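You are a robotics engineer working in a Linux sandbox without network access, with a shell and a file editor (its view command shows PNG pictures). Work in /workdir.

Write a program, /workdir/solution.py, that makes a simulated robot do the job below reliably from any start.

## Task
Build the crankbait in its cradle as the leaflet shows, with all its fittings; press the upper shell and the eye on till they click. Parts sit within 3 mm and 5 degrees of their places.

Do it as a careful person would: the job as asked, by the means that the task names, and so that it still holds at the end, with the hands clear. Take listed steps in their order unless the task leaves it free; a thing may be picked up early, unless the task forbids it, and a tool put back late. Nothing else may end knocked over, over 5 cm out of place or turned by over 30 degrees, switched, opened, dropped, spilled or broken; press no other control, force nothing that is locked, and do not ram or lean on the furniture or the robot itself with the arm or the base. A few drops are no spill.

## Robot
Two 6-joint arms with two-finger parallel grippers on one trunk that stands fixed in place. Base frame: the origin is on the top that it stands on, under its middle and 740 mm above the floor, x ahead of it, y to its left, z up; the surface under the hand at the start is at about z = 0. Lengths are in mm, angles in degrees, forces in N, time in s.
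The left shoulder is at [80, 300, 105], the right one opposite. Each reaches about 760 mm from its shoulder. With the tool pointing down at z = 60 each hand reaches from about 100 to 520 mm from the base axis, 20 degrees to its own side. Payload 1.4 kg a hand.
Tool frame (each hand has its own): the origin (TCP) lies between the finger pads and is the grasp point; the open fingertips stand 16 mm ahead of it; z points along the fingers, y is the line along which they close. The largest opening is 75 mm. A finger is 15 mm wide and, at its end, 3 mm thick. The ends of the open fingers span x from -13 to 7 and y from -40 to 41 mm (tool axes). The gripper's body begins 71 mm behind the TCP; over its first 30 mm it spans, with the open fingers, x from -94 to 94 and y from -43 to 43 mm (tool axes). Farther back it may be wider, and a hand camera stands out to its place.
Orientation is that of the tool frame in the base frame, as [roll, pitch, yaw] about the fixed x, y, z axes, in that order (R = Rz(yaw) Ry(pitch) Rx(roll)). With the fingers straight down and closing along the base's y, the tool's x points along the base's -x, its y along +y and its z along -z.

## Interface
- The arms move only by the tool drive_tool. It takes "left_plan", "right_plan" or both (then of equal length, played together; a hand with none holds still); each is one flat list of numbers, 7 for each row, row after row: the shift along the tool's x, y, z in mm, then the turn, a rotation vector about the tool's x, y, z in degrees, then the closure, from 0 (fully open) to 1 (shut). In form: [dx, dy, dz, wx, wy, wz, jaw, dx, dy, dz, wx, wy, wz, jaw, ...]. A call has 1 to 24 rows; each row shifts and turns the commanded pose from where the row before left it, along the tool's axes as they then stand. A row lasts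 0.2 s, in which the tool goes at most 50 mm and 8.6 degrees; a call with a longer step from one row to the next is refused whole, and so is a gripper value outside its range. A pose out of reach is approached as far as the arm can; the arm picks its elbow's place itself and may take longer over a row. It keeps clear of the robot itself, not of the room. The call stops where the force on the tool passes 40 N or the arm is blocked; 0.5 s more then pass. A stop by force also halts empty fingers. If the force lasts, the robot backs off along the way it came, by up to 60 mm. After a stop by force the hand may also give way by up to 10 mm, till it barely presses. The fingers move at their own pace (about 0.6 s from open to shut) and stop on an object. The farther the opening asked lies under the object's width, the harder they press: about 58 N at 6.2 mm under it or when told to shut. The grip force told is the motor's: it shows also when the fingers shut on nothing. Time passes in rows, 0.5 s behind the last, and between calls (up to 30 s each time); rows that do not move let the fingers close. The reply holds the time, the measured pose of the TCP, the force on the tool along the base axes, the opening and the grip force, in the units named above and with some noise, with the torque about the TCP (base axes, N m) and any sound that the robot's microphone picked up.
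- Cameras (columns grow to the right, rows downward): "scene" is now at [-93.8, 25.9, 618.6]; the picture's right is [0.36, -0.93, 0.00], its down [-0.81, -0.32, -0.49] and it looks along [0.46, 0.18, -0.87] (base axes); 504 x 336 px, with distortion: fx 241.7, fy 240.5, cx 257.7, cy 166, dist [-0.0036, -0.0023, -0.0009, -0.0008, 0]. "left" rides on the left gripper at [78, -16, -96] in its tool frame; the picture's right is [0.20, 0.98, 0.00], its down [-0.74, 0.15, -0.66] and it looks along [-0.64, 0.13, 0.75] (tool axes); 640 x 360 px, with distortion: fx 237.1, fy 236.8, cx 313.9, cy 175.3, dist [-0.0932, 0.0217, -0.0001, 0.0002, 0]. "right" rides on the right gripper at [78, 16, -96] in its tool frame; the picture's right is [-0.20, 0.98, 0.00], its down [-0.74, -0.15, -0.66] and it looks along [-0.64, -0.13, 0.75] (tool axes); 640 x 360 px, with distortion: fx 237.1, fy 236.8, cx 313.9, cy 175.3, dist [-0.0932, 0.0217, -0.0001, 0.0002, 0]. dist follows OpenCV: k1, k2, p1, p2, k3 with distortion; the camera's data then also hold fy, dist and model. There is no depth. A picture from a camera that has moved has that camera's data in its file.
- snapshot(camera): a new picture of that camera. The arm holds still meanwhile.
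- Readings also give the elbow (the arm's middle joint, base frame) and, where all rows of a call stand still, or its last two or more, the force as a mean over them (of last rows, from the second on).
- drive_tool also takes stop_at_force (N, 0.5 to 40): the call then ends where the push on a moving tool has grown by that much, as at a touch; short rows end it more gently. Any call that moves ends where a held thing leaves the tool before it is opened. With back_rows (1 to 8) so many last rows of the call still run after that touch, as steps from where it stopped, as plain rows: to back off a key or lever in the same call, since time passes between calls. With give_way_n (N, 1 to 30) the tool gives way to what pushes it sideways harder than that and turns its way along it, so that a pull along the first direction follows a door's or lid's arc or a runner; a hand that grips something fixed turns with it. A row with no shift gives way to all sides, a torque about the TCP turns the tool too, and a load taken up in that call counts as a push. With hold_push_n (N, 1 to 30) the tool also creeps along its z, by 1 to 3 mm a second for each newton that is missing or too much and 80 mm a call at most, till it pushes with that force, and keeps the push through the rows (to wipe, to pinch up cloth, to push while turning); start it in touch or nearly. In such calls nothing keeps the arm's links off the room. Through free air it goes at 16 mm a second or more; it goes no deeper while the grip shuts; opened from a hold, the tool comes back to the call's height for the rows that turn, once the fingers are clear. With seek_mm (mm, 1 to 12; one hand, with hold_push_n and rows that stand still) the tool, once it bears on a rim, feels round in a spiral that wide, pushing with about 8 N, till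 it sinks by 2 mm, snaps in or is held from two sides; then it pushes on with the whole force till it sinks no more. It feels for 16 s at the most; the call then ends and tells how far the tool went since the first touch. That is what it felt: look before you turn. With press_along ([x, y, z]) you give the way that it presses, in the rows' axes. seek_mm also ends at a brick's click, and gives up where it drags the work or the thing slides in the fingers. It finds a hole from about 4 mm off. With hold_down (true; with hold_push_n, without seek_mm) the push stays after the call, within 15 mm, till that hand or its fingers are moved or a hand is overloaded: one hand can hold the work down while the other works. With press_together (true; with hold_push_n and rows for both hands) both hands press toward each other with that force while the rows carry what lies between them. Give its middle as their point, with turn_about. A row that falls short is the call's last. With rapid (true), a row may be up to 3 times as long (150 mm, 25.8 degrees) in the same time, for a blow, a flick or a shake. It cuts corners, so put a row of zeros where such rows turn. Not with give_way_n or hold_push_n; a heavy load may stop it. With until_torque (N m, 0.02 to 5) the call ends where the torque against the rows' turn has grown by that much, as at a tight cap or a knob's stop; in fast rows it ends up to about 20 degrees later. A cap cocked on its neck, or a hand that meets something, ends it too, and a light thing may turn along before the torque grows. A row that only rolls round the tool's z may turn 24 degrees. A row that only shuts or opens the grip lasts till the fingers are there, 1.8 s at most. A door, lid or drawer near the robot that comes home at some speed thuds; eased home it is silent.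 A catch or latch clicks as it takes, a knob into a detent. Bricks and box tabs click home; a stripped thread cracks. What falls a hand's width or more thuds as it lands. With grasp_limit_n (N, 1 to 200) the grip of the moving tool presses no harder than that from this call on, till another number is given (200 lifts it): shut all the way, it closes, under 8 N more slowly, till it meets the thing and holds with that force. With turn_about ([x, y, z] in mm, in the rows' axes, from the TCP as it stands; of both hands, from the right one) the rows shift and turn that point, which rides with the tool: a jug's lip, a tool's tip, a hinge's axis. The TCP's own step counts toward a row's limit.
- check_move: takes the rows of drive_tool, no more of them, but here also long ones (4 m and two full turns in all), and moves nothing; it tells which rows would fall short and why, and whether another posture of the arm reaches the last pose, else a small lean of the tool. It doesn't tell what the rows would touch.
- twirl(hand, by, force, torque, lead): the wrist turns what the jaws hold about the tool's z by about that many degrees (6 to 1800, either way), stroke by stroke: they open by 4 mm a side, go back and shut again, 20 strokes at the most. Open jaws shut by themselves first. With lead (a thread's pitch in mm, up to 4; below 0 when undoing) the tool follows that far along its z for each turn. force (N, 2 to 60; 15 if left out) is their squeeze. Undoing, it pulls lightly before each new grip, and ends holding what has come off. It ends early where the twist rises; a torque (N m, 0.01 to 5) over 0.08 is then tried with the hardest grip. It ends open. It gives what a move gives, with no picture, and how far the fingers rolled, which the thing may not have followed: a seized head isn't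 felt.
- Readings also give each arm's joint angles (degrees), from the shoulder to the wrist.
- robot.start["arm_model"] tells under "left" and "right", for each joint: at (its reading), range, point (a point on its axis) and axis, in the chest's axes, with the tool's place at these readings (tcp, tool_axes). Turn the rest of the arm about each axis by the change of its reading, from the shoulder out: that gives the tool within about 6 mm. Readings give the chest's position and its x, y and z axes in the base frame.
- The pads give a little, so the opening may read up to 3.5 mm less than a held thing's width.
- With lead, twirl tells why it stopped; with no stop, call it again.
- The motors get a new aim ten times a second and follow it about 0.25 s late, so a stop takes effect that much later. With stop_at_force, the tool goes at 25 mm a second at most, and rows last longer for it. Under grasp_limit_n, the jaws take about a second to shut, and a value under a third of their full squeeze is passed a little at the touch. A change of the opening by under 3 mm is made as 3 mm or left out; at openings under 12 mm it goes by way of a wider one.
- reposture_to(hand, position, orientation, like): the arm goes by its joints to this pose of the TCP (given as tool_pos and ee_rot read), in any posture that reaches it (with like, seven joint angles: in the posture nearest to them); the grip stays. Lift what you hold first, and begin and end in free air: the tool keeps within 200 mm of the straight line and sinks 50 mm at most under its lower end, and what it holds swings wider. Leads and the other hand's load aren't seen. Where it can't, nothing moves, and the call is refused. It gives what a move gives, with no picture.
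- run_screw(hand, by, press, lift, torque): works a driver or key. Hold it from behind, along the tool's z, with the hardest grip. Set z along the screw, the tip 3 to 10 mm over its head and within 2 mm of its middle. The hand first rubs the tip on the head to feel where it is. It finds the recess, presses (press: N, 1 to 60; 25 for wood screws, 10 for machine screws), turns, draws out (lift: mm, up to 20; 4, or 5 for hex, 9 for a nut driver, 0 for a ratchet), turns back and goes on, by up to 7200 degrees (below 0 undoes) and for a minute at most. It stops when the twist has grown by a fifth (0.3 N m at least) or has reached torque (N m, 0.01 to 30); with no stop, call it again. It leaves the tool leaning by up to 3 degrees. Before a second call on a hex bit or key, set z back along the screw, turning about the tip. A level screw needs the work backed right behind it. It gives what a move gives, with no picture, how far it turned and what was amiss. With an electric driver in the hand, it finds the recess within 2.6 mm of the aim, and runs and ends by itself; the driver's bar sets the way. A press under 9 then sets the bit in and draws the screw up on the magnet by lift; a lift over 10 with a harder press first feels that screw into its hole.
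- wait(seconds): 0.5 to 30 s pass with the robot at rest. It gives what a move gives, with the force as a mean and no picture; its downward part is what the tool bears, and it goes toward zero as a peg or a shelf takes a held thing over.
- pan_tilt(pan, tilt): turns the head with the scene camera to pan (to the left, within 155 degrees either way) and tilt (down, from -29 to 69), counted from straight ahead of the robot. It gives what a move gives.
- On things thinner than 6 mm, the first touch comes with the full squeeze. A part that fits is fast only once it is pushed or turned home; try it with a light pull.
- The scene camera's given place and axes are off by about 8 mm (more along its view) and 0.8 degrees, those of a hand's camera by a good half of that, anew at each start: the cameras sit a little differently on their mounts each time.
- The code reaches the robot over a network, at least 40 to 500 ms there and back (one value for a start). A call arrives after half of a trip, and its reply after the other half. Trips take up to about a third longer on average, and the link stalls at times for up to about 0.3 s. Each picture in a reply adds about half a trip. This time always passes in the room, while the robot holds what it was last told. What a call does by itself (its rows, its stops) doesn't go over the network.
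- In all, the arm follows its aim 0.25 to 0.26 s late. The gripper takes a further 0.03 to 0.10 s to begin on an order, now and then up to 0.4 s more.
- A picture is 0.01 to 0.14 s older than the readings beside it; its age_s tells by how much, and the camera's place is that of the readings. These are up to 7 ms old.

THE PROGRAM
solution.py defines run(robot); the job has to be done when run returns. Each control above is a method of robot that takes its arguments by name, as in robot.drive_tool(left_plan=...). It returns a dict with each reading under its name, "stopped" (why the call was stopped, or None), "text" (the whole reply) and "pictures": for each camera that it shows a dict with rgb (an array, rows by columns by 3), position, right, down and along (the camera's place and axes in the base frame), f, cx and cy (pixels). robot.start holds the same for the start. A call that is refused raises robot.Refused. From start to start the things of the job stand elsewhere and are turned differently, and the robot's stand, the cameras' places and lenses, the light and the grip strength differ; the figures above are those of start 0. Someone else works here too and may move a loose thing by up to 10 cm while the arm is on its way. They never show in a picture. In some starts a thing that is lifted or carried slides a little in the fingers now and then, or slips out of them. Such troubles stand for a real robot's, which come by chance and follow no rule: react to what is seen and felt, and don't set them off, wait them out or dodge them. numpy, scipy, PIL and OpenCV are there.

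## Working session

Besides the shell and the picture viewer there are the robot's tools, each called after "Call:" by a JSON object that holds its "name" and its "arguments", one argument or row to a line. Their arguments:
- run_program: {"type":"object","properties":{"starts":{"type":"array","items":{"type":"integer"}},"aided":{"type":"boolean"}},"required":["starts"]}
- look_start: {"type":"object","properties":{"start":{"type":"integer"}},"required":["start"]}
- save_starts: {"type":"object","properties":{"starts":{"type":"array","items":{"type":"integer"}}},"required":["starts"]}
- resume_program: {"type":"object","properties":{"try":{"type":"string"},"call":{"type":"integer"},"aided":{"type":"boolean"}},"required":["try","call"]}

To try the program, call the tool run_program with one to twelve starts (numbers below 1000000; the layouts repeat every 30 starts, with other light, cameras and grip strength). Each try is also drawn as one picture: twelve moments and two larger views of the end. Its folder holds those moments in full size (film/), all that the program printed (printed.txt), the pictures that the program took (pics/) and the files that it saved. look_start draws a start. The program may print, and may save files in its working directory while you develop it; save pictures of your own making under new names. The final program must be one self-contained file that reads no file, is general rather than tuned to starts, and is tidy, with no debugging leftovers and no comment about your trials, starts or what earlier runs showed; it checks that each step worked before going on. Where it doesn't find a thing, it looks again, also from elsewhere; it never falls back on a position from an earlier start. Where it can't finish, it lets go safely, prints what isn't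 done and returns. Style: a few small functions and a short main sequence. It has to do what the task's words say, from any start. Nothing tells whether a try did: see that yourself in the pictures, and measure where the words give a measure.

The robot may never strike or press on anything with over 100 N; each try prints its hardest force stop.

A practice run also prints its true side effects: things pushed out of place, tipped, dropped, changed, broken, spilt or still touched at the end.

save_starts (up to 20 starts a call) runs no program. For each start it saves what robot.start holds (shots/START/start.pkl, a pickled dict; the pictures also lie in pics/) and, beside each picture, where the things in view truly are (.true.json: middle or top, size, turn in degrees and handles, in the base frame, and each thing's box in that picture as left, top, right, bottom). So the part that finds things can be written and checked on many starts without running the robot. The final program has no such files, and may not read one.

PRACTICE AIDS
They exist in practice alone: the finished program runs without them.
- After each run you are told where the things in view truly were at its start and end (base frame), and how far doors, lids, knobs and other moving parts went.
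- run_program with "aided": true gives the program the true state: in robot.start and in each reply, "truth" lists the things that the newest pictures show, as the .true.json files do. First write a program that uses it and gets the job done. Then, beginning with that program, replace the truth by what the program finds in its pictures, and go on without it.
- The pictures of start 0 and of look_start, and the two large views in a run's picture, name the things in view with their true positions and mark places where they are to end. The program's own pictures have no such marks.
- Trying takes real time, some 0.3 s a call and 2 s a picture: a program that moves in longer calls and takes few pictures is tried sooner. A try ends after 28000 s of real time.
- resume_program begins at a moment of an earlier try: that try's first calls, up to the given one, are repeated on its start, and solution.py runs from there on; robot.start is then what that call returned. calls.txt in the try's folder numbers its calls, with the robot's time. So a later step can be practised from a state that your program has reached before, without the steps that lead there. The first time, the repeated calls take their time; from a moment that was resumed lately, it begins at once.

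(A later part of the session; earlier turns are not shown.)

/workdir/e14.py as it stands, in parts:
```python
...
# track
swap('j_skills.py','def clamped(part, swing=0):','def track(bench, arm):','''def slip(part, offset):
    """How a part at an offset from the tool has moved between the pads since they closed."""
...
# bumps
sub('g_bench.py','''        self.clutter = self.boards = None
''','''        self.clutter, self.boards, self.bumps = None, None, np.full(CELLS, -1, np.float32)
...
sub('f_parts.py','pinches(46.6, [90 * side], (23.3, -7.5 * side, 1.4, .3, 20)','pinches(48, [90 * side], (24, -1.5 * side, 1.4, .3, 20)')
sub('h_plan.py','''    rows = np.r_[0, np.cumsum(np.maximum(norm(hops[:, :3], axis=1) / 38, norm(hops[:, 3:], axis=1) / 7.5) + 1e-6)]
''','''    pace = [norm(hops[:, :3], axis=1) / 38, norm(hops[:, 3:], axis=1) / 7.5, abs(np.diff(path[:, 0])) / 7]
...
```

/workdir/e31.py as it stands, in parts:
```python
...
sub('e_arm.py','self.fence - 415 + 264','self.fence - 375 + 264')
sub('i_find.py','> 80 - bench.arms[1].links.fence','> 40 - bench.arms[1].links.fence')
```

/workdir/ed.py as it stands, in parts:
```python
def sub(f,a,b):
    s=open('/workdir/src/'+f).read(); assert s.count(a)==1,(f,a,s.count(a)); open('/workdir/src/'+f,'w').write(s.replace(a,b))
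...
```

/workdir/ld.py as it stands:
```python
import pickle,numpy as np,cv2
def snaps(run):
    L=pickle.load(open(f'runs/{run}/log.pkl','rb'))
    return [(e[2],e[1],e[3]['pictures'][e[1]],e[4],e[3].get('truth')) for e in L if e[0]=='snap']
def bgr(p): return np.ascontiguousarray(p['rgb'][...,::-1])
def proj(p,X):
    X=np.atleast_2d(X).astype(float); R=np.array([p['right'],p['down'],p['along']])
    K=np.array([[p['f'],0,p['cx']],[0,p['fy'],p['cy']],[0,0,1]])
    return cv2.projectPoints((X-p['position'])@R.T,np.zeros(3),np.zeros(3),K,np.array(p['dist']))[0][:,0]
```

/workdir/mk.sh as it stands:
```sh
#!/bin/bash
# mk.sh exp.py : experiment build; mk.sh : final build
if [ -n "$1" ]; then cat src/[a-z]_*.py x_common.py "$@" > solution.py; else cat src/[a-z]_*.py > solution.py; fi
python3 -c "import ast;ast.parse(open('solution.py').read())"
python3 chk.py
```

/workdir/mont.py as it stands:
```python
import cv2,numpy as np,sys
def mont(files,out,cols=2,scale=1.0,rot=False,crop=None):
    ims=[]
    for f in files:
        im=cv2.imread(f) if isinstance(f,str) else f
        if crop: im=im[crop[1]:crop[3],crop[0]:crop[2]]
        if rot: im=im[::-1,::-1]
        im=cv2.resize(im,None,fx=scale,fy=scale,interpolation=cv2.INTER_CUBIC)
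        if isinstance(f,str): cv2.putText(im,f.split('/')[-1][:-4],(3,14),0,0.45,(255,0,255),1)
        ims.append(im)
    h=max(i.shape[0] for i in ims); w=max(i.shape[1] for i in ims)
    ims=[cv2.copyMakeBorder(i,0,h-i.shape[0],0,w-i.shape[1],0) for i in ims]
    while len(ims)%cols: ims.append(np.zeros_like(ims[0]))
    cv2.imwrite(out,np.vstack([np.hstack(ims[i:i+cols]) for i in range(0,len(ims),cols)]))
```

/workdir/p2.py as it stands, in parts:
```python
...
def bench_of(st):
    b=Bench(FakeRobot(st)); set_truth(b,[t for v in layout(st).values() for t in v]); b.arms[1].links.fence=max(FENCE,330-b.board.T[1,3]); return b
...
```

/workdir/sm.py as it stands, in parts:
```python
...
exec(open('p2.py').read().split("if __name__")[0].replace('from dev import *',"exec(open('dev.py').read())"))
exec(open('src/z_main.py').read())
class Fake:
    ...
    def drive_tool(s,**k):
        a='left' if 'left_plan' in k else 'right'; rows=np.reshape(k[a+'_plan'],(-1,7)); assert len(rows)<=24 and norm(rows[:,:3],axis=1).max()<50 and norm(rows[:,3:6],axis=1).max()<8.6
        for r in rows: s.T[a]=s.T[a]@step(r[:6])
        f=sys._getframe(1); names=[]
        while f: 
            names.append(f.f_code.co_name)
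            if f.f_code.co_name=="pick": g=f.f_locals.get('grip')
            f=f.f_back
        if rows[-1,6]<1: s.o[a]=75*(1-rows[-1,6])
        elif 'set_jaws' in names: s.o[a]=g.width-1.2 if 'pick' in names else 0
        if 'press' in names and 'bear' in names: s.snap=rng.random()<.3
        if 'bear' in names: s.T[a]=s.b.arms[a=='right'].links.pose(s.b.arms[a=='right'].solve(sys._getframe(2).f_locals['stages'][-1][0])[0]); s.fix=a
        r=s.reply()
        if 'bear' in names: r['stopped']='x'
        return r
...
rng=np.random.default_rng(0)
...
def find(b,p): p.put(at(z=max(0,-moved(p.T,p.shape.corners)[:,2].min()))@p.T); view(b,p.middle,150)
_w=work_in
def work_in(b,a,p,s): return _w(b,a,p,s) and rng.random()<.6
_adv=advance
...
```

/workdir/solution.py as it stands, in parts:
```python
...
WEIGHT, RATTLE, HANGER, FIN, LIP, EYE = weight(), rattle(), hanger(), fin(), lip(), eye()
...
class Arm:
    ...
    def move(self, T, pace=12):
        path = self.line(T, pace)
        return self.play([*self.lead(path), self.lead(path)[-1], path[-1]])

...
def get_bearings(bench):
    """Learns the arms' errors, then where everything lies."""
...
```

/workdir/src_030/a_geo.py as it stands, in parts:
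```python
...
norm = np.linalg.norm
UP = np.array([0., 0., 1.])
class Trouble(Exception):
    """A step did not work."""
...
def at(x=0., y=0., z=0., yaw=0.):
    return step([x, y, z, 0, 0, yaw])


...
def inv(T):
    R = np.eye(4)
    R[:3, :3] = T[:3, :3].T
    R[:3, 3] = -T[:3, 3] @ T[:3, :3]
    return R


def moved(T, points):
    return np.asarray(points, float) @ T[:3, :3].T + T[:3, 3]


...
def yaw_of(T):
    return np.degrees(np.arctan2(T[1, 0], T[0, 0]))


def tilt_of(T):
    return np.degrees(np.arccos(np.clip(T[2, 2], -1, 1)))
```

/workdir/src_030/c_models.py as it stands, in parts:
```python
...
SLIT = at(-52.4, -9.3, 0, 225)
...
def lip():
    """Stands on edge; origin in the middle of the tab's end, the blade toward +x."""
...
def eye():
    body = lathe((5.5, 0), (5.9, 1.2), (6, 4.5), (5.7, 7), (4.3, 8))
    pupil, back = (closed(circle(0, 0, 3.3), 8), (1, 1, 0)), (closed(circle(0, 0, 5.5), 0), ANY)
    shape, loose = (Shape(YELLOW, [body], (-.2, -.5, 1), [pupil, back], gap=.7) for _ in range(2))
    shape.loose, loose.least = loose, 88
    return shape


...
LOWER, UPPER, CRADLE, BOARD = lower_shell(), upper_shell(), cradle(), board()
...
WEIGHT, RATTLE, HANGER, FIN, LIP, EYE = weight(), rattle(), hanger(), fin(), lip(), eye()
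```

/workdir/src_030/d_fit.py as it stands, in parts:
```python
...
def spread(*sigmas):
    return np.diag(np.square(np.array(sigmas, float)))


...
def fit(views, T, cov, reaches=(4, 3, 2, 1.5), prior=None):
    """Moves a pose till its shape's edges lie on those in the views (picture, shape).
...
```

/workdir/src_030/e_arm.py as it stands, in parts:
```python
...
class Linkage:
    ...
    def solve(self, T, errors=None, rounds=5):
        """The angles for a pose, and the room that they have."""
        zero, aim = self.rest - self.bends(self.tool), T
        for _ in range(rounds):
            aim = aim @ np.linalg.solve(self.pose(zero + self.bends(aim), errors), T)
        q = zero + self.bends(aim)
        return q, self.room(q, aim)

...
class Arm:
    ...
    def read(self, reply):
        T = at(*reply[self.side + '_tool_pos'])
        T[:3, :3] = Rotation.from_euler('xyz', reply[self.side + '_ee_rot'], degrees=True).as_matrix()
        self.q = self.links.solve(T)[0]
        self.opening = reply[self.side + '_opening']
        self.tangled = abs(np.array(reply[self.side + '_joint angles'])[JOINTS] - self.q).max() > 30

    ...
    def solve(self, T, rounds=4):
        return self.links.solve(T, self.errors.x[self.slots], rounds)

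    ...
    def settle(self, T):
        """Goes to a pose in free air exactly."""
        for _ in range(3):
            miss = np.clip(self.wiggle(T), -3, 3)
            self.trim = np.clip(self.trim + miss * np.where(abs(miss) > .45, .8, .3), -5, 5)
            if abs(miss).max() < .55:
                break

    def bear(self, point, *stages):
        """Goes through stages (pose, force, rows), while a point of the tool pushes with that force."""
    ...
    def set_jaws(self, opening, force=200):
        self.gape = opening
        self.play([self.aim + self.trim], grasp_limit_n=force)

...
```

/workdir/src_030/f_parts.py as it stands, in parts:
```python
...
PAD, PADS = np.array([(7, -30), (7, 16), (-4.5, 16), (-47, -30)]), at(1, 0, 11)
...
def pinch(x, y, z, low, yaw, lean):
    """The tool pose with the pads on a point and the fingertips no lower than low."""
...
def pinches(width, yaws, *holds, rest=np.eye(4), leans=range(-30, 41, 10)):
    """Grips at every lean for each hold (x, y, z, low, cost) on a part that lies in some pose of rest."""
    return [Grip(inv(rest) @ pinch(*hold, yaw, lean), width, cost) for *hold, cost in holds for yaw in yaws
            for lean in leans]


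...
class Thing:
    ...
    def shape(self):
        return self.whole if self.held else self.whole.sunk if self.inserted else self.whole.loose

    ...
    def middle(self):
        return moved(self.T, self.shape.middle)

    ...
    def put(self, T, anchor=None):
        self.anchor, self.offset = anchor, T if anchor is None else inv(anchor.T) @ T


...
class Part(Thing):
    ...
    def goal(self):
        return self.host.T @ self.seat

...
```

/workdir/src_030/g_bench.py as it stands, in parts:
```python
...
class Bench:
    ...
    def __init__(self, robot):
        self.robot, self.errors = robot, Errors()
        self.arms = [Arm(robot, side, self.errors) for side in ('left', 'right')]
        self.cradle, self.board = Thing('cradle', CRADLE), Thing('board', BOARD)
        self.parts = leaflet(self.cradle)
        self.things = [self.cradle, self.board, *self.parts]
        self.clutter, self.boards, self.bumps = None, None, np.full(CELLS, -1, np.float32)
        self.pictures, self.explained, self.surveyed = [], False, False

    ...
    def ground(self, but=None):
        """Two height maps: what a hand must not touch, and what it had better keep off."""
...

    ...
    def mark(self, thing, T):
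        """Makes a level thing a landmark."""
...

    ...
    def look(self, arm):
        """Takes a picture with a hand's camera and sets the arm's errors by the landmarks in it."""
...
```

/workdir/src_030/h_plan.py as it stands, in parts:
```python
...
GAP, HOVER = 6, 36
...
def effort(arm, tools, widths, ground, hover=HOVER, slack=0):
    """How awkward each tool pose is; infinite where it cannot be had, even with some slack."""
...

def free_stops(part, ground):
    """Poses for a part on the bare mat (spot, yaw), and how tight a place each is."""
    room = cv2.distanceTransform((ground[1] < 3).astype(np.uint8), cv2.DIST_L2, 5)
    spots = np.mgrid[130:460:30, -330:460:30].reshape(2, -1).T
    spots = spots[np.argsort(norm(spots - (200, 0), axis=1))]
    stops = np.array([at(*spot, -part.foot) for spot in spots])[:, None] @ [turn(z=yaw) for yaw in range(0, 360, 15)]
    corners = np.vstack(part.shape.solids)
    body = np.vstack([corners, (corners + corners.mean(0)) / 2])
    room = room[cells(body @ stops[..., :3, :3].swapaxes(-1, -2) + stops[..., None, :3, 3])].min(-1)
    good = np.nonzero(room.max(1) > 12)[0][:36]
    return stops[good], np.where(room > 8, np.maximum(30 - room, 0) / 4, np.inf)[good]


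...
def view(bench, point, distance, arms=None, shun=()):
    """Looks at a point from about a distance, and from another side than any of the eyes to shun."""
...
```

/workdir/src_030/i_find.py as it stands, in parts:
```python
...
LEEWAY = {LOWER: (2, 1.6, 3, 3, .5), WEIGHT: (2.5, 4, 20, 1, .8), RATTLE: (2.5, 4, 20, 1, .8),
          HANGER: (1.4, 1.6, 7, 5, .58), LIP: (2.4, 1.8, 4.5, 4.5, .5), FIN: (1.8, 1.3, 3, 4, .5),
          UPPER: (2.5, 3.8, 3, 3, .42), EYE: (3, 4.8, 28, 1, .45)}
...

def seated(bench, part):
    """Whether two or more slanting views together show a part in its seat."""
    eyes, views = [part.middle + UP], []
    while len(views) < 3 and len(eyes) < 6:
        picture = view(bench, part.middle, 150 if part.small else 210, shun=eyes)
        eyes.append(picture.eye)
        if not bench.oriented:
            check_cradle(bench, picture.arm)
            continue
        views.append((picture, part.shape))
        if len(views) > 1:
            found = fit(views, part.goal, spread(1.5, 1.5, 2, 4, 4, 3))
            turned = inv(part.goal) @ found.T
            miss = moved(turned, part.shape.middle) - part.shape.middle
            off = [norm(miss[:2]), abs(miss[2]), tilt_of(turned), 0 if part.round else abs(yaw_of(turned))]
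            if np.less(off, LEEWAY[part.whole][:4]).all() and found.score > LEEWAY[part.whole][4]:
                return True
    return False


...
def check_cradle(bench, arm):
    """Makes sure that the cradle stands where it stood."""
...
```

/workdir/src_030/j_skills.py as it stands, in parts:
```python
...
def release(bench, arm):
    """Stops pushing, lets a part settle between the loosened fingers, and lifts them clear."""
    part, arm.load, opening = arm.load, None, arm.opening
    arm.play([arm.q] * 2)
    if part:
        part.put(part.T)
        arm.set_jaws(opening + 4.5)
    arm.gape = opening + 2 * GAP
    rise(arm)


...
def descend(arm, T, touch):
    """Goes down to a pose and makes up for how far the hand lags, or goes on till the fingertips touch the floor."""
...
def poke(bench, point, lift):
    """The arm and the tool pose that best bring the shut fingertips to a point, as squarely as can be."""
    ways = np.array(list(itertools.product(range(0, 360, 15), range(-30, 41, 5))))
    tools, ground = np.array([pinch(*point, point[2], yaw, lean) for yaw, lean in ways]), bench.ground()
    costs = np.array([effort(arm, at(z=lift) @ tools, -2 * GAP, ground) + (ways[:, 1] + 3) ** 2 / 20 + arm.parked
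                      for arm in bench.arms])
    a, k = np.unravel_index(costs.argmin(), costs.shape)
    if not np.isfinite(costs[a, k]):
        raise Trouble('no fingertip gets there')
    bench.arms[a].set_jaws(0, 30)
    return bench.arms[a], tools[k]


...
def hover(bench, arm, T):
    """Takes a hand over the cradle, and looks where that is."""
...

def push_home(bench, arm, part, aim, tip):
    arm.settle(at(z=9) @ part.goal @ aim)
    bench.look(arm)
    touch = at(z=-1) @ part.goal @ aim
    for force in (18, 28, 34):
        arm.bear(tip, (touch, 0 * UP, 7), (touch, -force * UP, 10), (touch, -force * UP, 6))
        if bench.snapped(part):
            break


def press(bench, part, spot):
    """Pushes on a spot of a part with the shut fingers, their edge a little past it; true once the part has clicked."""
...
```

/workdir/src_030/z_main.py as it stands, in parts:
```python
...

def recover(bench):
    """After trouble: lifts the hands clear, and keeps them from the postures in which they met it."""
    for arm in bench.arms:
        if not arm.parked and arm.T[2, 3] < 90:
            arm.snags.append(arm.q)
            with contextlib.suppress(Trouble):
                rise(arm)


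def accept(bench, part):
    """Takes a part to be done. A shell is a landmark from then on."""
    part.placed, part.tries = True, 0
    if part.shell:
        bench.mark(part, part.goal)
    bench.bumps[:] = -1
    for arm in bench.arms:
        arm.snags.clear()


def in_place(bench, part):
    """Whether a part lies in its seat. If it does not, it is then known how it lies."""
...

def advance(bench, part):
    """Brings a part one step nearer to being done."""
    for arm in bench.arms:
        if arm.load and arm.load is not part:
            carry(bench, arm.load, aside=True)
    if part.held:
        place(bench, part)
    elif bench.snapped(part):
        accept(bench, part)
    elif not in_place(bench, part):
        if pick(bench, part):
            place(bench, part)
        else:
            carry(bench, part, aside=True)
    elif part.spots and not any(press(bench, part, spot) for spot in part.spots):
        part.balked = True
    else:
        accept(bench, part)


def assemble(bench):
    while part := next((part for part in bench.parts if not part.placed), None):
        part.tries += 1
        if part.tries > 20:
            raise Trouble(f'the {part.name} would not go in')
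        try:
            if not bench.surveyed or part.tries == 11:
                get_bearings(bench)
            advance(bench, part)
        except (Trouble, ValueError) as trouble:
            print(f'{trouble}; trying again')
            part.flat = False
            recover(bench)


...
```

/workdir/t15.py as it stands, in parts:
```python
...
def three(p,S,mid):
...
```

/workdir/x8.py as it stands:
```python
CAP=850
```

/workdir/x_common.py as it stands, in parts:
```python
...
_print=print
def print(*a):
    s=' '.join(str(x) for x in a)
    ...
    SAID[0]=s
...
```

```bash
cd /workdir && cat > e40.py <<'E'
from ed import *
sub('i_find.py','''def seated(bench, part):
    """Whether two or more slanting views together show a part in its seat."""
    eyes, views = [part.middle + UP], []
    while len(views) < 3 and len(eyes) < 6:
        picture = view(bench, part.middle, 150 if part.small else 210, shun=eyes)
        eyes.append(picture.eye)
        if not bench.oriented:
            check_cradle(bench, picture.arm)
            continue
        views.append((picture, part.shape))
        if len(views) > 1:
            found = fit(views, part.goal, spread(1.5, 1.5, 2, 4, 4, 3))
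            turned = inv(part.goal) @ found.T
            miss = moved(turned, part.shape.middle) - part.shape.middle
            off = [norm(miss[:2]), abs(miss[2]), tilt_of(turned), 0 if part.round else abs(yaw_of(turned))]
            if np.less(off, LEEWAY[part.whole][:4]).all() and found.score > LEEWAY[part.whole][4]:
                return True
    return False
''','''def slanting(bench, part):
    """Gives two pictures of a part in the cradle from different sides and, if asked again, three."""
    eyes, pictures = [part.middle + UP], []
    while len(pictures) < 3 and len(eyes) < 6:
        picture = view(bench, part.middle, 150 if part.small else 210, shun=eyes)
        eyes.append(picture.eye)
        if not bench.oriented:
            check_cradle(bench, picture.arm)
            continue
        pictures.append(picture)
        if len(pictures) > 1:
            yield pictures


def seated(bench, part):
    """Whether slanting views together show a part in its seat."""
    for pictures in slanting(bench, part):
        found = fit([(picture, part.shape) for picture in pictures], part.goal, spread(1.5, 1.5, 2, 4, 4, 3))
        turned = inv(part.goal) @ found.T
        miss = moved(turned, part.shape.middle) - part.shape.middle
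        off = [norm(miss[:2]), abs(miss[2]), tilt_of(turned), 0 if part.round else abs(yaw_of(turned))]
        if np.less(off, LEEWAY[part.whole][:4]).all() and found.score > LEEWAY[part.whole][4]:
            return True
    return False


def creep(bench):
    """The lip's pose in its slit, if it shows there. The upper shell tells where the lower one lies under it."""
    lower = bench.lip.host
    for pictures in slanting(bench, bench.lip):
        shell = fit([(picture, UPPER) for picture in pictures], bench.upper.T, spread(1.5, 1.5, 2, 2, 2, 2))
        T = at(*shell.T[:2, 3], lower.T[2, 3], yaw_of(shell.T))
        found = fit([(picture, LIP) for picture in pictures], T @ SLIT @ at(2), spread(2.5, 1.5, .5, 1, 1, 4),
                    (6, 4, 3, 2, 1.5))
        if shell.score > (.65 if len(pictures) < 3 else .45) and found.score > (.55 if len(pictures) < 3 else .4):
            lower.put(T, lower.anchor)
            return inv(T @ SLIT) @ found.T
    return None
''')
sub('g_bench.py','''        self.things = [self.cradle, self.board, *self.parts]
''','''        self.lip, _, self.upper, self.eye = self.parts[-4:]
        self.things = [self.cradle, self.board, *self.parts]
''')
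sub('j_skills.py','''        part.put(part.T)
        arm.set_jaws(opening + 4.5)
''','''        part.put(part.T)
    arm.set_jaws(opening + 4.5)
''')
sub('j_skills.py','''    tools, ground = np.array([pinch(*point, point[2], yaw, lean) for yaw, lean in ways]), bench.ground()
    costs = np.array([effort(arm, at(z=lift) @ tools, -2 * GAP, ground) + (ways[:, 1] + 3) ** 2 / 20 + arm.parked
                      for arm in bench.arms])
    a, k = np.unravel_index(costs.argmin(), costs.shape)
    if not np.isfinite(costs[a, k]):
        raise Trouble('no fingertip gets there')
    bench.arms[a].set_jaws(0, 30)
    return bench.arms[a], tools[k]
''','''    tools = np.array([pinch(*point, point[2], yaw, lean) for yaw, lean in ways])
    arm, k = handiest(bench, at(z=lift) @ tools, -2 * GAP, bench.ground(), (ways[:, 1] + 3) ** 2 / 20)
    arm.set_jaws(0, 30)
    return arm, tools[k]
''')
sub('h_plan.py','''def free_stops(part, ground):
''','''def handiest(bench, tools, width, ground, extra):
    """The arm that takes one of these tool poses with the least effort and extra cost, and which one."""
    for slack in (0, 3):
        costs = np.array([effort(arm, tools, width, ground, slack=slack) + extra + arm.parked for arm in bench.arms])
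        a, k = np.unravel_index(costs.argmin(), costs.shape)
        if np.isfinite(costs[a, k]):
            return bench.arms[a], k
    raise Trouble('no fingertip gets there')


def free_stops(part, ground):
''')
sub('j_skills.py','''def push_home(bench, arm, part, aim, tip):
''','''def tuck(bench, lip, out):
    """Takes the lip by its blade, which squares it, and pushes it back into its slit by so much."""
    grips = pinches(2.8, (0, 180), *[(x, 0, 7, 2, abs(x - 32) / 4) for x in (24, 28, 32, 37)], leans=range(-30, 41, 5))
    holds = np.array([grip.T for grip in grips])
    arm, k = handiest(bench, lip.goal @ holds, 2.8, bench.ground(lip), [grip.cost for grip in grips])
    arm.set_jaws(2.8 + 2 * GAP)
    hover(bench, arm, at(z=HOVER) @ lip.goal @ holds[k])
    arm.settle(at(z=18) @ lip.goal @ holds[k])
    bench.look(arm)
    descend(arm, lip.goal @ holds[k], False)
    arm.set_jaws(0, 45)
    home, push = lip.goal @ at(-out - .5) @ holds[k], -2.5 * lip.goal[:3, 0] - UP / 2
    with contextlib.suppress(Trouble):
        arm.bear(PADS[:3, 3], (home, push, 6), (home, push, 3))
    release(bench, arm)


def push_home(bench, arm, part, aim, tip):
''')
sub('z_main.py','''    """Takes a part to be done. A shell is a landmark from then on."""
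    part.placed, part.tries = True, 0
    if part.shell:
        bench.mark(part, part.goal)
''','''    """Takes a part to be done. A shell is a landmark from then on; after the eye, the lip is to be checked again."""
    part.placed, part.tries = True, 0
    if part.shell:
        bench.mark(part, part.goal)
    if part is bench.eye:
        bench.lip.placed, bench.lip.tries = False, TRIES - 3
''')
sub('z_main.py','''def recover(bench):
''','''TRIES = 20


def recover(bench):
''')
sub('z_main.py','part.tries > 20','part.tries > TRIES')
sub('z_main.py','''def advance(bench, part):
''','''def lip_home(bench):
    """Whether the lip sits well within 3 mm and 5 degrees. Nothing locks it, so it is pushed back where it does not."""
    for share in (.55, .68, .8, .95):
        if (T := creep(bench)) is None:
            break
        miss = moved(T, LIP.middle) - LIP.middle
        if max(norm(miss[:2]) / 3, abs(yaw_of(T)) / 5) < share:
            return True
        tuck(bench, bench.lip, max(miss[0], 0))
    return False


def fasten(bench, part):
    """Presses a part on till it clicks; the upper shell only with the lip home under it."""
    return (part is bench.eye or lip_home(bench)) and any(press(bench, part, spot) for spot in part.spots)


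def advance(bench, part):
''')
sub('z_main.py','''    elif not in_place(bench, part):
''','''    elif part is bench.lip and bench.eye.placed:
        part.placed = lip_home(bench)
    elif not in_place(bench, part):
''')
sub('z_main.py','''    elif part.spots and not any(press(bench, part, spot) for spot in part.spots):
''','''    elif part.spots and not fasten(bench, part):
''')
E
python e40.py && ./mk.sh && for d in runs/030_*; do echo $d $(stat -c %y $d/pics/$(ls $d/pics | head -1) | cut -c12-19) $(stat -c %y $d/pics/$(ls $d/pics | tail -1) | cut -c12-19) $(wc -l < $d/calls.txt); done; cat p2.py | head -40
```

```text
runs/030_start181 00:00:00 00:00:00 530
runs/030_start187 00:00:00 00:00:00 521
runs/030_start190 00:00:00 00:00:00 534
runs/030_start191 00:00:00 00:00:00 597
runs/030_start193 00:00:00 00:00:00 621
runs/030_start195 00:00:00 00:00:00 560
runs/030_start202 00:00:00 00:00:00 499
runs/030_start204 00:00:00 00:00:00 439
runs/030_start205 00:00:00 00:00:00 492
runs/030_start207 00:00:00 00:00:00 453
runs/030_start208 00:00:00 00:00:00 537
runs/030_start210 00:00:00 00:00:00 500
from dev import *
import time
class FakeRobot:
    def __init__(s,st): s.start=pickle.load(open(f'shots/{st}/start.pkl','rb'))
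exec(open('x_truth.py').read())
def bench_of(st):
    b=Bench(FakeRobot(st)); set_truth(b,[t for v in layout(st).values() for t in v]); b.arms[1].links.fence=max(FENCE,330-b.board.T[1,3]); return b
def lean_of(T): return np.degrees(np.arcsin(T[2,0]*-1))
if __name__=='__main__':
  for st in [int(a) for a in sys.argv[1:]] or STARTS:
    b=bench_of(st); line='%2d'%st; t=time.time()
    for p in b.parts:
        if p.offset is None: line+=' %s:?'%p.name[:1]
        else:
          txt=''
          for k in range(3):
            try: arm,g,s,e,seat=route(b,p)
            except Trouble: txt+='XXX'; break
            txt+='%s%d/%d'%(arm.side[0].upper(),lean_of(s@g.T),lean_of(e@g.T))
            if seat: break
            txt+='>(%d,%d)'%tuple(e[:2,3]); p.put(at(*e[:2,3],-p.foot,yaw_of(e)))
          line+=' %s:%s'%(p.name[:2],txt)
        p.put(p.goal,p.host)
    print(line,'%.0fs'%(time.time()-t),flush=True)
```

```bash
cd /workdir && cat > t47.py <<'E'
exec(open('p2.py').read().split("if __name__")[0])
for st in range(30):
    try: b=bench_of(st)
    except Exception as e: print(st,'-'); continue
    for p in b.parts: p.put(p.goal,p.host)
    lip=b.lip; H=[(x,0,7,2,abs(x-32)/4) for x in (24,28,32,37)]; leans=range(-30,41,5)
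    grips=pinches(2.8,(0,180),*H,leans=leans); names=[(h[0],y,l) for h in H for y in (0,180) for l in leans]
    holds=np.array([g.T for g in grips]); s='%2d lip %s '%(st,lip.middle[:2].round())
    for arm in b.arms:
        c=effort(arm,lip.goal@holds,2.8,b.ground(lip))+[g.cost for g in grips]; k=c.argmin()
        s+=' %s %5.1f %s n%d room %.0f |'%(arm.side[0],c[k],names[k],np.isfinite(c).sum(),arm.solve(lip.goal@holds[k])[1])
    print(s)
E
python t47.py; cat dev.py | head -20; cat chk.py
```

```text
 0 lip [224. 179.]  l   0.9 (32, 180, 5) n35 room 21 | r   8.4 (37, 0, -10) n3 room 3 |
 1 lip [274. -90.]  l   0.3 (32, 0, -15) n80 room 15 | r   0.9 (32, 180, 5) n38 room 35 |
 2 lip [329. 274.]  l   0.3 (32, 0, -15) n73 room 25 | r   inf (24, 0, -30) n0 room -23 |
 3 lip [270. -61.]  l   0.3 (32, 0, -5) n75 room 17 | r   1.0 (32, 180, 5) n38 room 34 |
 4 lip [213. 180.]  l   0.3 (32, 0, -15) n83 room 25 | r   2.3 (32, 180, 20) n24 room 16 |
 5 lip [336. 100.]  l   0.3 (32, 0, -5) n42 room 18 | r   0.5 (32, 0, -30) n41 room 18 |
 6 lip [ 271. -224.]  l   7.9 (32, 0, 40) n9 room 20 | r   0.3 (32, 0, -15) n72 room 28 |
 7 lip [195. 159.]  l   0.3 (32, 0, -15) n89 room 17 | r   1.5 (32, 180, 15) n27 room 15 |
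 8 lip [407. 285.]  l   0.3 (32, 0, -10) n43 room 16 | r   inf (24, 0, -30) n0 room -26 |
 9 lip [222. 120.]  l   0.7 (32, 180, 5) n39 room 35 | r   0.3 (32, 0, -5) n72 room 12 |
10 lip [405. 244.]  l   0.3 (32, 0, -5) n63 room 23 | r   inf (24, 0, -30) n0 room -27 |
11 lip [254. 122.]  l   0.3 (32, 0, -15) n95 room 26 | r   1.1 (32, 180, 10) n30 room 18 |
12 lip [206. 105.]  l   0.3 (32, 0, -15) n83 room 16 | r   0.8 (32, 180, 5) n33 room 20 |
13 lip [220. 216.]  l   1.1 (32, 180, 0) n12 room 12 | r   inf (24, 0, -30) n0 room -43 |
14 lip [224. 156.]  l   0.3 (32, 0, -15) n70 room 22 | r   2.3 (32, 180, 20) n27 room 16 |
15 lip [456.  98.]  l   1.1 (32, 0, 10) n31 room 19 | r  12.4 (32, 0, 40) n4 room 12 |
16 lip [285. 203.]  l   0.9 (32, 180, 5) n29 room 30 | r   inf (24, 0, -30) n0 room -15 |
17 lip [ 280. -167.]  l   4.1 (37, 180, -20) n16 room 11 | r   1.0 (32, 180, 5) n37 room 36 |
18 lip [372.  98.]  l   0.5 (32, 0, 0) n37 room 20 | r   inf (24, 0, -30) n0 room -15 |
19 lip [382.  47.]  l   0.7 (32, 0, 0) n34 room 16 | r   1.4 (32, 0, -30) n44 room 8 |
20 -
21 lip [232. 143.]  l   0.3 (32, 0, -15) n92 room 24 | r   1.5 (32, 180, 15) n27 room 20 |
22 lip [257. 120.]  l   0.3 (32, 0, -15) n87 room 28 | r   1.1 (32, 180, 10) n30 room 18 |
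23 lip [250.  49.]  l   0.3 (32, 0, -15) n87 room 20 | r   0.9 (32, 180, 5) n35 room 26 |
24 lip [356.  62.]  l   0.7 (32, 0, 5) n37 room 27 | r   4.6 (32, 0, 5) n39 room 11 |
25 lip [434. 139.]  l   0.5 (32, 0, 0) n65 room 20 | r   7.9 (32, 0, 40) n9 room 21 |
26 lip [190. 191.]  l   0.9 (32, 180, 5) n77 room 13 | r   3.4 (32, 180, 25) n21 room 10 |
27 lip [221. 118.]  l   0.3 (32, 0, -15) n78 room 17 | r   0.9 (32, 180, 5) n32 room 17 |
28 lip [389. 100.]  l   0.3 (32, 0, -5) n39 room 16 | r   4.6 (32, 0, 25) n16 room 16 |
29 lip [385. 134.]  l   0.5 (32, 0, 0) n37 room 22 | r   inf (24, 0, -30) n0 room -19 |
import glob,pickle,sys,os
for _f in sorted(glob.glob('/workdir/src/[a-y]_*.py')): exec(compile(open(_f).read(),_f,'exec'))
wrap=lambda a:(a+180)%360-180
from ld import snaps
from scipy.optimize import least_squares
from mont import mont
np.set_printoptions(precision=2,suppress=True,linewidth=160)
def draw(pic,items,scale=2,crop=None,gamma=1,dots=True):
    im=(255*(pic.rgb/255)**gamma).astype(np.uint8)[...,::-1]
    im=cv2.resize(np.ascontiguousarray(im),None,fx=scale,fy=scale,interpolation=cv2.INTER_CUBIC)
    for k,(shape,T) in enumerate(items):
        _,uv,n,t=pic.edges(shape,T)
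        if len(uv)==0: continue
        off,tr=find_edges(pic.image(shape.kind),uv,n,t,1.5)
        for u,o,w in zip(uv,off,tr):
            q=((u+.5)*scale-.5)
            cv2.circle(im,(int(q[0]*16),int(q[1]*16)),10,(255,80,0) if w>.3 and abs(o)<.6 else (255,0,255),-1,cv2.LINE_AA,4)
    if crop is not None:
        c,w,h=crop; im=cv2.getRectSubPix(im,(int(w*scale),int(h*scale)),(float(round(c[0]*scale)),float(round(c[1]*scale))))
    return np.ascontiguousarray(im[::-1,::-1])
"""undefined global names in solution.py"""
import builtins,dis,types
src=open('/workdir/solution.py').read(); code=compile(src,'s','exec'); g={'__name__':'s'}; exec(code,g)
def walk(c):
    for i in dis.get_instructions(c):
        if i.opname=='LOAD_GLOBAL' and i.argval not in g and not hasattr(builtins,i.argval): print('undefined',i.argval,c.co_name)
    for k in c.co_consts:
        if isinstance(k,types.CodeType): walk(k)
walk(code)
```

```bash
cd /workdir && cat > e41.py <<'E'
from ed import *
sub('h_plan.py','''    for slack in (0, 3):
        costs = np.array([effort(arm, tools, width, ground, slack=slack) + extra + arm.parked for arm in bench.arms])
        a, k = np.unravel_index(costs.argmin(), costs.shape)
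        if np.isfinite(costs[a, k]):
            return bench.arms[a], k
    raise Trouble('no fingertip gets there')
''','''    costs = np.array([effort(arm, tools, width, ground) + extra + arm.parked for arm in bench.arms])
    a, k = np.unravel_index(costs.argmin(), costs.shape)
    if not np.isfinite(costs[a, k]):
        raise Trouble('no fingertip gets there')
    return bench.arms[a], k
''')
sub('j_skills.py','''[(x, 0, 7, 2, abs(x - 32) / 4) for x in (24, 28, 32, 37)], leans=range(-30, 41, 5))''','''[(x, 0, 7, 2, abs(x - 32) / 4) for x in (28, 32, 37)], leans=range(-30, 41, 5))''')
E
python e41.py
cat > x10.py <<'E'
CAP=430
def truth_rel(bench):
    g=lambda n:[t for t in bench.robot.truth if t['name']==n]
    lip,lo=g('diving lip'),g('upper lure shell')
    if not(lip and lo): return None
    T=at(*lo[0]['centre'][:2],0,lo[0]['yaw'])@SLIT
    p=moved(inv(T),lip[0]['centre']); y=(lip[0]['yaw']-yaw_of(T)+90)%180-90
    return np.array([p[0]-24,p[1],y,lip[0]['tilt'],lo[0]['centre'][2]])
_creep=creep
def creep(bench):
    T=_creep(bench)
    _print('\n#%d creep'%bench.robot.n,None if T is None else np.r_[(moved(T,LIP.middle)-LIP.middle)[:2],yaw_of(T)],'true',truth_rel(bench),end=' ')
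    return T
_tuck=tuck
def tuck(bench,lip,out): _print('tuck',end=' '); _tuck(bench,lip,out)
def pull(bench,yaw):
    lip=bench.lip; _print('pull',end=' ')
    grips=pinches(2.8,(0,180),(32,0,7,2,0),leans=range(-30,41,5)); holds=np.array([g.T for g in grips])
    arm,k=handiest(bench,lip.goal@holds,2.8,bench.ground(lip),0)
    arm.set_jaws(15); hover(bench,arm,at(z=HOVER)@lip.goal@holds[k]); descend(arm,lip.goal@holds[k],False); arm.set_jaws(0,45)
    arm.move(lip.goal@at(3.5)@at(5,0,0,yaw)@at(-5)@holds[k],1); release(bench,arm)
_home=lip_home; FIRST=[]
def lip_home(bench):
    if not FIRST:
        FIRST.append(1); T=creep(bench)
        if T is not None: pull(bench,4)
    return _home(bench)
_assemble=assemble
def assemble(bench):
    get_bearings(bench)
    for p in bench.parts:
        if p.slug or p.shape in (HANGER,FIN,EYE): p.placed=True
    _assemble(bench)
    for yaw in (6,-5):
        pull(bench,yaw); _print(lip_home(bench),end=' ')
    tuck(bench,bench.lip,.5); creep(bench)
E
./mk.sh && cp solution.py sol_031.py && timeout 300 python sm.py 25 2>&1 | tail -5; grep -n "def pick\|rake" sm.py | head -3
```

```text
    shell = fit([(picture, UPPER) for picture in pictures], bench.upper.T, spread(1.5, 1.5, 2, 2, 2, 2))
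  File "/workdir/src/d_fit.py", line 175, in fit
    points, uv, normals, tints = picture.edges(shape, T)
                                 ^^^^^^^^^^^^^
AttributeError: 'Pic' object has no attribute 'edges'
```

```bash
cd /workdir && python - <<'E'
s=open('sm.py').read()
s=s.replace("_w=work_in\n","def creep(b): view(b,b.lip.middle,150); return at(rng.uniform(0,4),0,0,rng.uniform(-3,3))\n_w=work_in\n")
s=s.replace("elif 'set_jaws' in names: s.o[a]=g.width-1.2 if 'pick' in names else 0","elif 'set_jaws' in names: s.o[a]=g.width-1.2 if 'pick' in names else 1.6*('tuck' in names)")
open('sm.py','w').write(s)
s=open('x10.py').read()
s=s.replace("(HANGER,FIN,EYE): p.placed=True","(HANGER,FIN): p.placed=True\n    bench.parts=[p for p in bench.parts if p is not bench.eye]")
open('x10.py','w').write(s)
E
timeout 300 python sm.py 25 2>&1 | tail -5; ./mk.sh x8.py x10.py
```

```text
lower shell; lower shell; weight 1; weight 1; weight 2; weight 2; rattle 1; rattle 1; lower shell; rattle 1; rattle 1; rattle 2; rattle 2; hanger 1; hanger 1; hanger 2; rp0.0 hanger 2; lip; rp0.0 lip; fin; rp0.0 fin; upper shell; rp0.0 rp0.0 upper shell; rp0.0 rp0.0 eye; rp0.0 eye; rp0.0 rp0.0 eye; rp0.0 upper shell; eye; eye; lip; rp0.0 rp0.0 
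 25 346 fence 445 parked room 2.208696201891371 [ 309.86 -376.4   544.36]
```

Call:
{"name": "run_program", "arguments": {
  "starts": [25,11,13,17],
  "aided": true
}}

```text
start 25: the program ran to its end; ended at 494 s after 284 calls; force stops 0; side effects: none; picture: runs/031_start25/film.png
truly, at the start (base frame, mm): lure cradle middle [353.0, 109.0, 11.0], turned -178.0 degrees; lower lure shell middle [232.0, 493.0, 17.0], turned 152.0 degrees; ballast weight middle [369.0, -163.0, 22.0], turned 30.0 degrees; rattle capsule middle [231.0, -69.0, 10.0], turned 177.0 degrees; hook hanger middle [294.0, -24.0, 23.0], turned -90.0 degrees; ballast weight middle [472.0, -15.0, 10.0], turned 129.0 degrees; rattle capsule middle [419.0, 10.0, 10.0], turned 125.0 degrees; hook hanger middle [294.0, -74.0, 23.0], turned -90.0 degrees; diving lip middle [362.0, -39.0, 26.0], turned -90.0 degrees; tail fin middle [296.0, -141.0, 23.0], turned -90.0 degrees; upper lure shell middle [469.0, 519.0, 19.0], turned -160.0 degrees; lure eye middle [366.0, -135.0, 22.0], turned -90.0 degrees; lure shell board middle [374.0, 472.0, 9.0], turned -77.0 degrees; lure fittings board middle [356.0, -90.0, 11.0], turned -90.0 degrees; leaflet middle [604.0, 122.0, 133.0], turned -91.0 degrees; blue t-shirt middle [354.0, 687.0, 30.0], its own corners (two of the hem, then the upper outer ends) [[388.0, 800.0, 3.0], [296.0, 692.0, 2.0], [311.0, 678.0, 14.0], [429.0, 726.0, 1.0]], the middle of its top edge [325.0, 624.0, 5.0], 19% lying open
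truly, at the end (base frame, mm): lure cradle middle [353.0, 109.0, 11.0], turned -178.0 degrees; lower lure shell middle [364.0, 109.0, 20.0], turned -179.0 degrees; ballast weight middle [369.0, -163.0, 22.0], turned 30.0 degrees; rattle capsule middle [231.0, -69.0, 10.0], turned 177.0 degrees; hook hanger middle [294.0, -24.0, 23.0], turned -90.0 degrees; ballast weight middle [472.0, -15.0, 10.0], turned 129.0 degrees; rattle capsule middle [419.0, 10.0, 10.0], turned 125.0 degrees; hook hanger middle [294.0, -74.0, 23.0], turned -90.0 degrees; diving lip middle [433.0, 136.0, 24.0], turned 46.0 degrees; tail fin middle [296.0, -140.0, 23.0], turned -90.0 degrees; upper lure shell middle [364.0, 109.0, 31.0], turned -179.0 degrees
#67 lower shell; #99 lip; #125 upper shell; 
#168 creep [0.5 0.2 2.6] true [ 1.4  0.5  2.   0.  32. ] pull 
#183 creep [2.5 1.1 4. ] true [ 2.1  1.2  4.   0.  32. ] tuck 
#199 creep [-0.4 -0.3  0.6] true [-0.3  1.   1.   0.  32. ]   #206  heard: snap
pull 
#221 creep [3.1 1.3 5.4] true [ 2.8  1.8  5.   0.  31. ] tuck 
#237 creep [0.2 0.  0.6] true [ 0.6 -0.2  0.   0.  31. ] True pull 
#251 creep [ 1.7 -2.2 -4.7] true [ 2.5 -1.9 -4.   0.  31. ] tuck 
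#267 creep [-0.  -0.2  0.7] true [-0.3 -0.4  0.   0.  31. ] True tuck 
#283 creep [-0.1 -0.1  0.1] true [-0.3 -0.4  0.   0.  31. ] #284 cpu 90 rss ['247']

start 11: the program ran to its end; ended at 46 s after 24 calls; force stops 0; side effects: none; picture: runs/031_start11/film.png
truly, at the start (base frame, mm): lure cradle middle [336.0, 149.0, 11.0], turned 0.0 degrees; lower lure shell middle [270.0, 478.0, 15.0], turned 101.0 degrees; ballast weight middle [333.0, -12.0, 10.0], turned -179.0 degrees; rattle capsule middle [378.0, -71.0, 22.0], turned 156.0 degrees; hook hanger middle [288.0, -37.0, 23.0], turned -99.0 degrees; ballast weight middle [228.0, -67.0, 7.0], turned 79.0 degrees; rattle capsule middle [483.0, -97.0, 10.0], turned -139.0 degrees; hook hanger middle [280.0, -87.0, 23.0], turned -99.0 degrees; diving lip middle [353.0, -62.0, 26.0], turned -99.0 degrees; tail fin middle [273.0, -153.0, 23.0], turned -99.0 degrees; upper lure shell middle [508.0, 490.0, 17.0], turned 107.0 degrees; lure eye middle [343.0, -158.0, 22.0], turned -99.0 degrees; lure shell board middle [399.0, 461.0, 9.0], turned -91.0 degrees; lure fittings board middle [339.0, -112.0, 11.0], turned -99.0 degrees; leaflet middle [621.0, 170.0, 133.0], turned -92.0 degrees; blue t-shirt middle [354.0, 687.0, 30.0], its own corners (two of the hem, then the upper outer ends) [[388.0, 800.0, 3.0], [296.0, 692.0, 2.0], [311.0, 678.0, 14.0], [429.0, 726.0, 1.0]], the middle of its top edge [325.0, 624.0, 5.0], 19% lying open
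truly, at the end (base frame, mm): lure cradle middle [267.0, 156.0, 11.0], turned 1.0 degrees; lower lure shell middle [270.0, 478.0, 15.0], turned 101.0 degrees; ballast weight middle [333.0, -12.0, 10.0], turned -179.0 degrees; rattle capsule middle [378.0, -71.0, 22.0], turned 156.0 degrees; hook hanger middle [288.0, -37.0, 23.0], turned -99.0 degrees; ballast weight middle [228.0, -67.0, 7.0], turned 79.0 degrees; rattle capsule middle [483.0, -97.0, 10.0], turned -139.0 degrees; hook hanger middle [280.0, -87.0, 23.0], turned -99.0 degrees; diving lip middle [353.0, -62.0, 26.0], turned -99.0 degrees; tail fin middle [273.0, -153.0, 23.0], turned -99.0 degrees; upper lure shell middle [508.0, 490.0, 17.0], turned 107.0 degrees
Stopped: the cradle has been moved. Not done: lower shell, weight 1, weight 2, rattle 1, rattle 2, hanger 1, hanger 2, lip, fin, upper shell, eye
#24 cpu 16 rss ['213']

start 13: the program ran to its end; ended at 733 s after 357 calls; force stops 0; side effects: none; picture: runs/031_start13/film.png
truly, at the start (base frame, mm): lure cradle middle [292.0, 168.0, 11.0], turned -52.0 degrees; lower lure shell middle [161.0, 548.0, 10.0], turned -108.0 degrees; ballast weight middle [469.0, -120.0, 10.0], turned 115.0 degrees; rattle capsule middle [391.0, -66.0, 22.0], turned 133.0 degrees; hook hanger middle [275.0, -11.0, 23.0], turned -103.0 degrees; ballast weight middle [479.0, -45.0, 10.0], turned 100.0 degrees; rattle capsule middle [214.0, -15.0, 5.0], turned 78.0 degrees; hook hanger middle [264.0, -60.0, 23.0], turned -103.0 degrees; diving lip middle [338.0, -41.0, 26.0], turned -103.0 degrees; tail fin middle [251.0, -125.0, 23.0], turned -103.0 degrees; upper lure shell middle [381.0, 461.0, 18.0], turned 113.0 degrees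; leaflet middle [614.0, 199.0, 133.0], turned -88.0 degrees; lure shell board middle [263.0, 450.0, 9.0], turned -111.0 degrees; lure fittings board middle [321.0, -89.0, 11.0], turned -103.0 degrees; blue t-shirt middle [354.0, 687.0, 30.0], its own corners (two of the hem, then the upper outer ends) [[388.0, 800.0, 3.0], [296.0, 692.0, 2.0], [311.0, 678.0, 14.0], [429.0, 726.0, 1.0]], the middle of its top edge [325.0, 624.0, 5.0], 19% lying open
truly, at the end (base frame, mm): lure cradle middle [292.0, 168.0, 11.0], turned -52.0 degrees; lower lure shell middle [286.0, 177.0, 20.0], turned -53.0 degrees; ballast weight middle [469.0, -120.0, 10.0], turned 115.0 degrees; rattle capsule middle [391.0, -66.0, 22.0], turned 133.0 degrees; hook hanger middle [275.0, -11.0, 23.0], turned -103.0 degrees; ballast weight middle [479.0, -45.0, 10.0], turned 100.0 degrees; rattle capsule middle [214.0, -15.0, 5.0], turned 78.0 degrees; hook hanger middle [264.0, -60.0, 23.0], turned -103.0 degrees; diving lip middle [223.0, 217.0, 24.0], turned 172.0 degrees; tail fin middle [251.0, -125.0, 23.0], turned -103.0 degrees; upper lure shell middle [286.0, 177.0, 31.0], turned -53.0 degrees; lure eye middle [321.0, -135.0, 22.0], turned -103.0 degrees
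#62 lower shell; aside #119 lip; #145 upper shell; work- work- 
#249 creep [1.1 0.7 0.9] true [ 1.9  0.6  1.   0.  32. ] pull 
#262 creep [1.3 1.3 4.5] true [ 2.3  2.8  5.   0.  32. ] tuck 
#277 creep [-0.3  0.1  1.3] true [-0.5  0.4  1.   0.  32. ]   #284  heard: snap
pull 
#298 creep [0.6 1.7 4.4] true [ 1.4  1.7  5.   0.  31. ] tuck 
#313 creep [ 0.5 -1.   0.8] true [ 1.2  0.8  1.   0.  31. ] True pull 
#326 creep [ 3.  -2.8 -4.4] true [ 2.8 -1.2 -5.   0.  31. ] tuck 
#341 creep [ 0.3 -0.6  0.4] true [ 1.2  0.8  0.   0.  31. ] True tuck 
#356 creep [ 0.2 -1.2  1.1] true [ 0.3 -0.4  0.   0.  31. ] #357 cpu 158 rss ['273']

start 17: the program ran to its end; ended at 679 s after 302 calls; force stops 0; side effects: none; picture: runs/031_start17/film.png
truly, at the start (base frame, mm): lure cradle middle [359.0, -131.0, 11.0], turned 6.0 degrees; lower lure shell middle [194.0, 42.0, 19.0], turned 42.0 degrees; ballast weight middle [479.0, -434.0, 22.0], turned 165.0 degrees; rattle capsule middle [455.0, -290.0, 10.0], turned -98.0 degrees; hook hanger middle [320.0, -373.0, 23.0], turned -92.0 degrees; ballast weight middle [419.0, -428.0, 22.0], turned -172.0 degrees; hook hanger middle [318.0, -423.0, 23.0], turned -92.0 degrees; diving lip middle [387.0, -390.0, 26.0], turned -92.0 degrees; tail fin middle [318.0, -490.0, 23.0], turned -92.0 degrees; upper lure shell middle [394.0, 127.0, 19.0], turned 112.0 degrees; lure eye middle [388.0, -486.0, 22.0], turned -92.0 degrees; blue t-shirt middle [354.0, 387.0, 30.0], its own corners (two of the hem, then the upper outer ends) [[388.0, 500.0, 3.0], [296.0, 392.0, 2.0], [311.0, 378.0, 14.0], [429.0, 426.0, 1.0]], the middle of its top edge [325.0, 324.0, 5.0], 19% lying open; lure fittings board middle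 [380.0, -441.0, 11.0], turned -92.0 degrees; lure shell board middle [300.0, 135.0, 9.0], turned -79.0 degrees; leaflet middle [617.0, -136.0, 133.0], turned -92.0 degrees; striped lure body middle [443.0, 640.0, 36.0], turned -90.0 degrees
truly, at the end (base frame, mm): lure cradle middle [359.0, -131.0, 11.0], turned 6.0 degrees; lower lure shell middle [348.0, -132.0, 20.0], turned 5.0 degrees; ballast weight middle [479.0, -434.0, 22.0], turned 165.0 degrees; rattle capsule middle [455.0, -290.0, 10.0], turned -98.0 degrees; hook hanger middle [319.0, -373.0, 23.0], turned -92.0 degrees; ballast weight middle [419.0, -428.0, 22.0], turned -172.0 degrees; rattle capsule middle [239.0, -380.0, 10.0], turned 156.0 degrees; hook hanger middle [318.0, -423.0, 23.0], turned -92.0 degrees; diving lip middle [280.0, -164.0, 24.0], turned -131.0 degrees; tail fin middle [318.0, -490.0, 23.0], turned -92.0 degrees; upper lure shell middle [348.0, -132.0, 31.0], turned 5.0 degrees
#75 lower shell; #112 lip; hook- #150 upper shell; 
#193 creep [ 3.9 -1.2 -0.6] true [ 4.4 -1.3  0.   0.  32. ] pull 
#206 creep [6.5 1.5 3.4] true [ 7.5  1.2  4.   0.  32. ] tuck 
#221 creep [0.3 0.3 1.5] true [ 0.2 -0.8  0.   0.  32. ]   #229  heard: snap
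pull 
#243 creep [0.4 1.9 3.6] true [-0.   0.8  3.   0.  31. ] tuck 
#258 creep [0.8 0.3 1. ] true [ 1.  -0.2  0.   0.  31. ] True pull 
#271 creep [ 0.1 -0.2 -4.1] true [-0.  -0.3 -4.   0.  31. ] tuck 
#286 creep [ 0.  -0.4  0. ] true [ 0.6 -1.   0.   0.  31. ] True tuck 
#301 creep [ 0.2 -0.9 -0.5] true [ 0.6 -1.  -1.   0.  31. ] #302 cpu 108 rss ['252']
```

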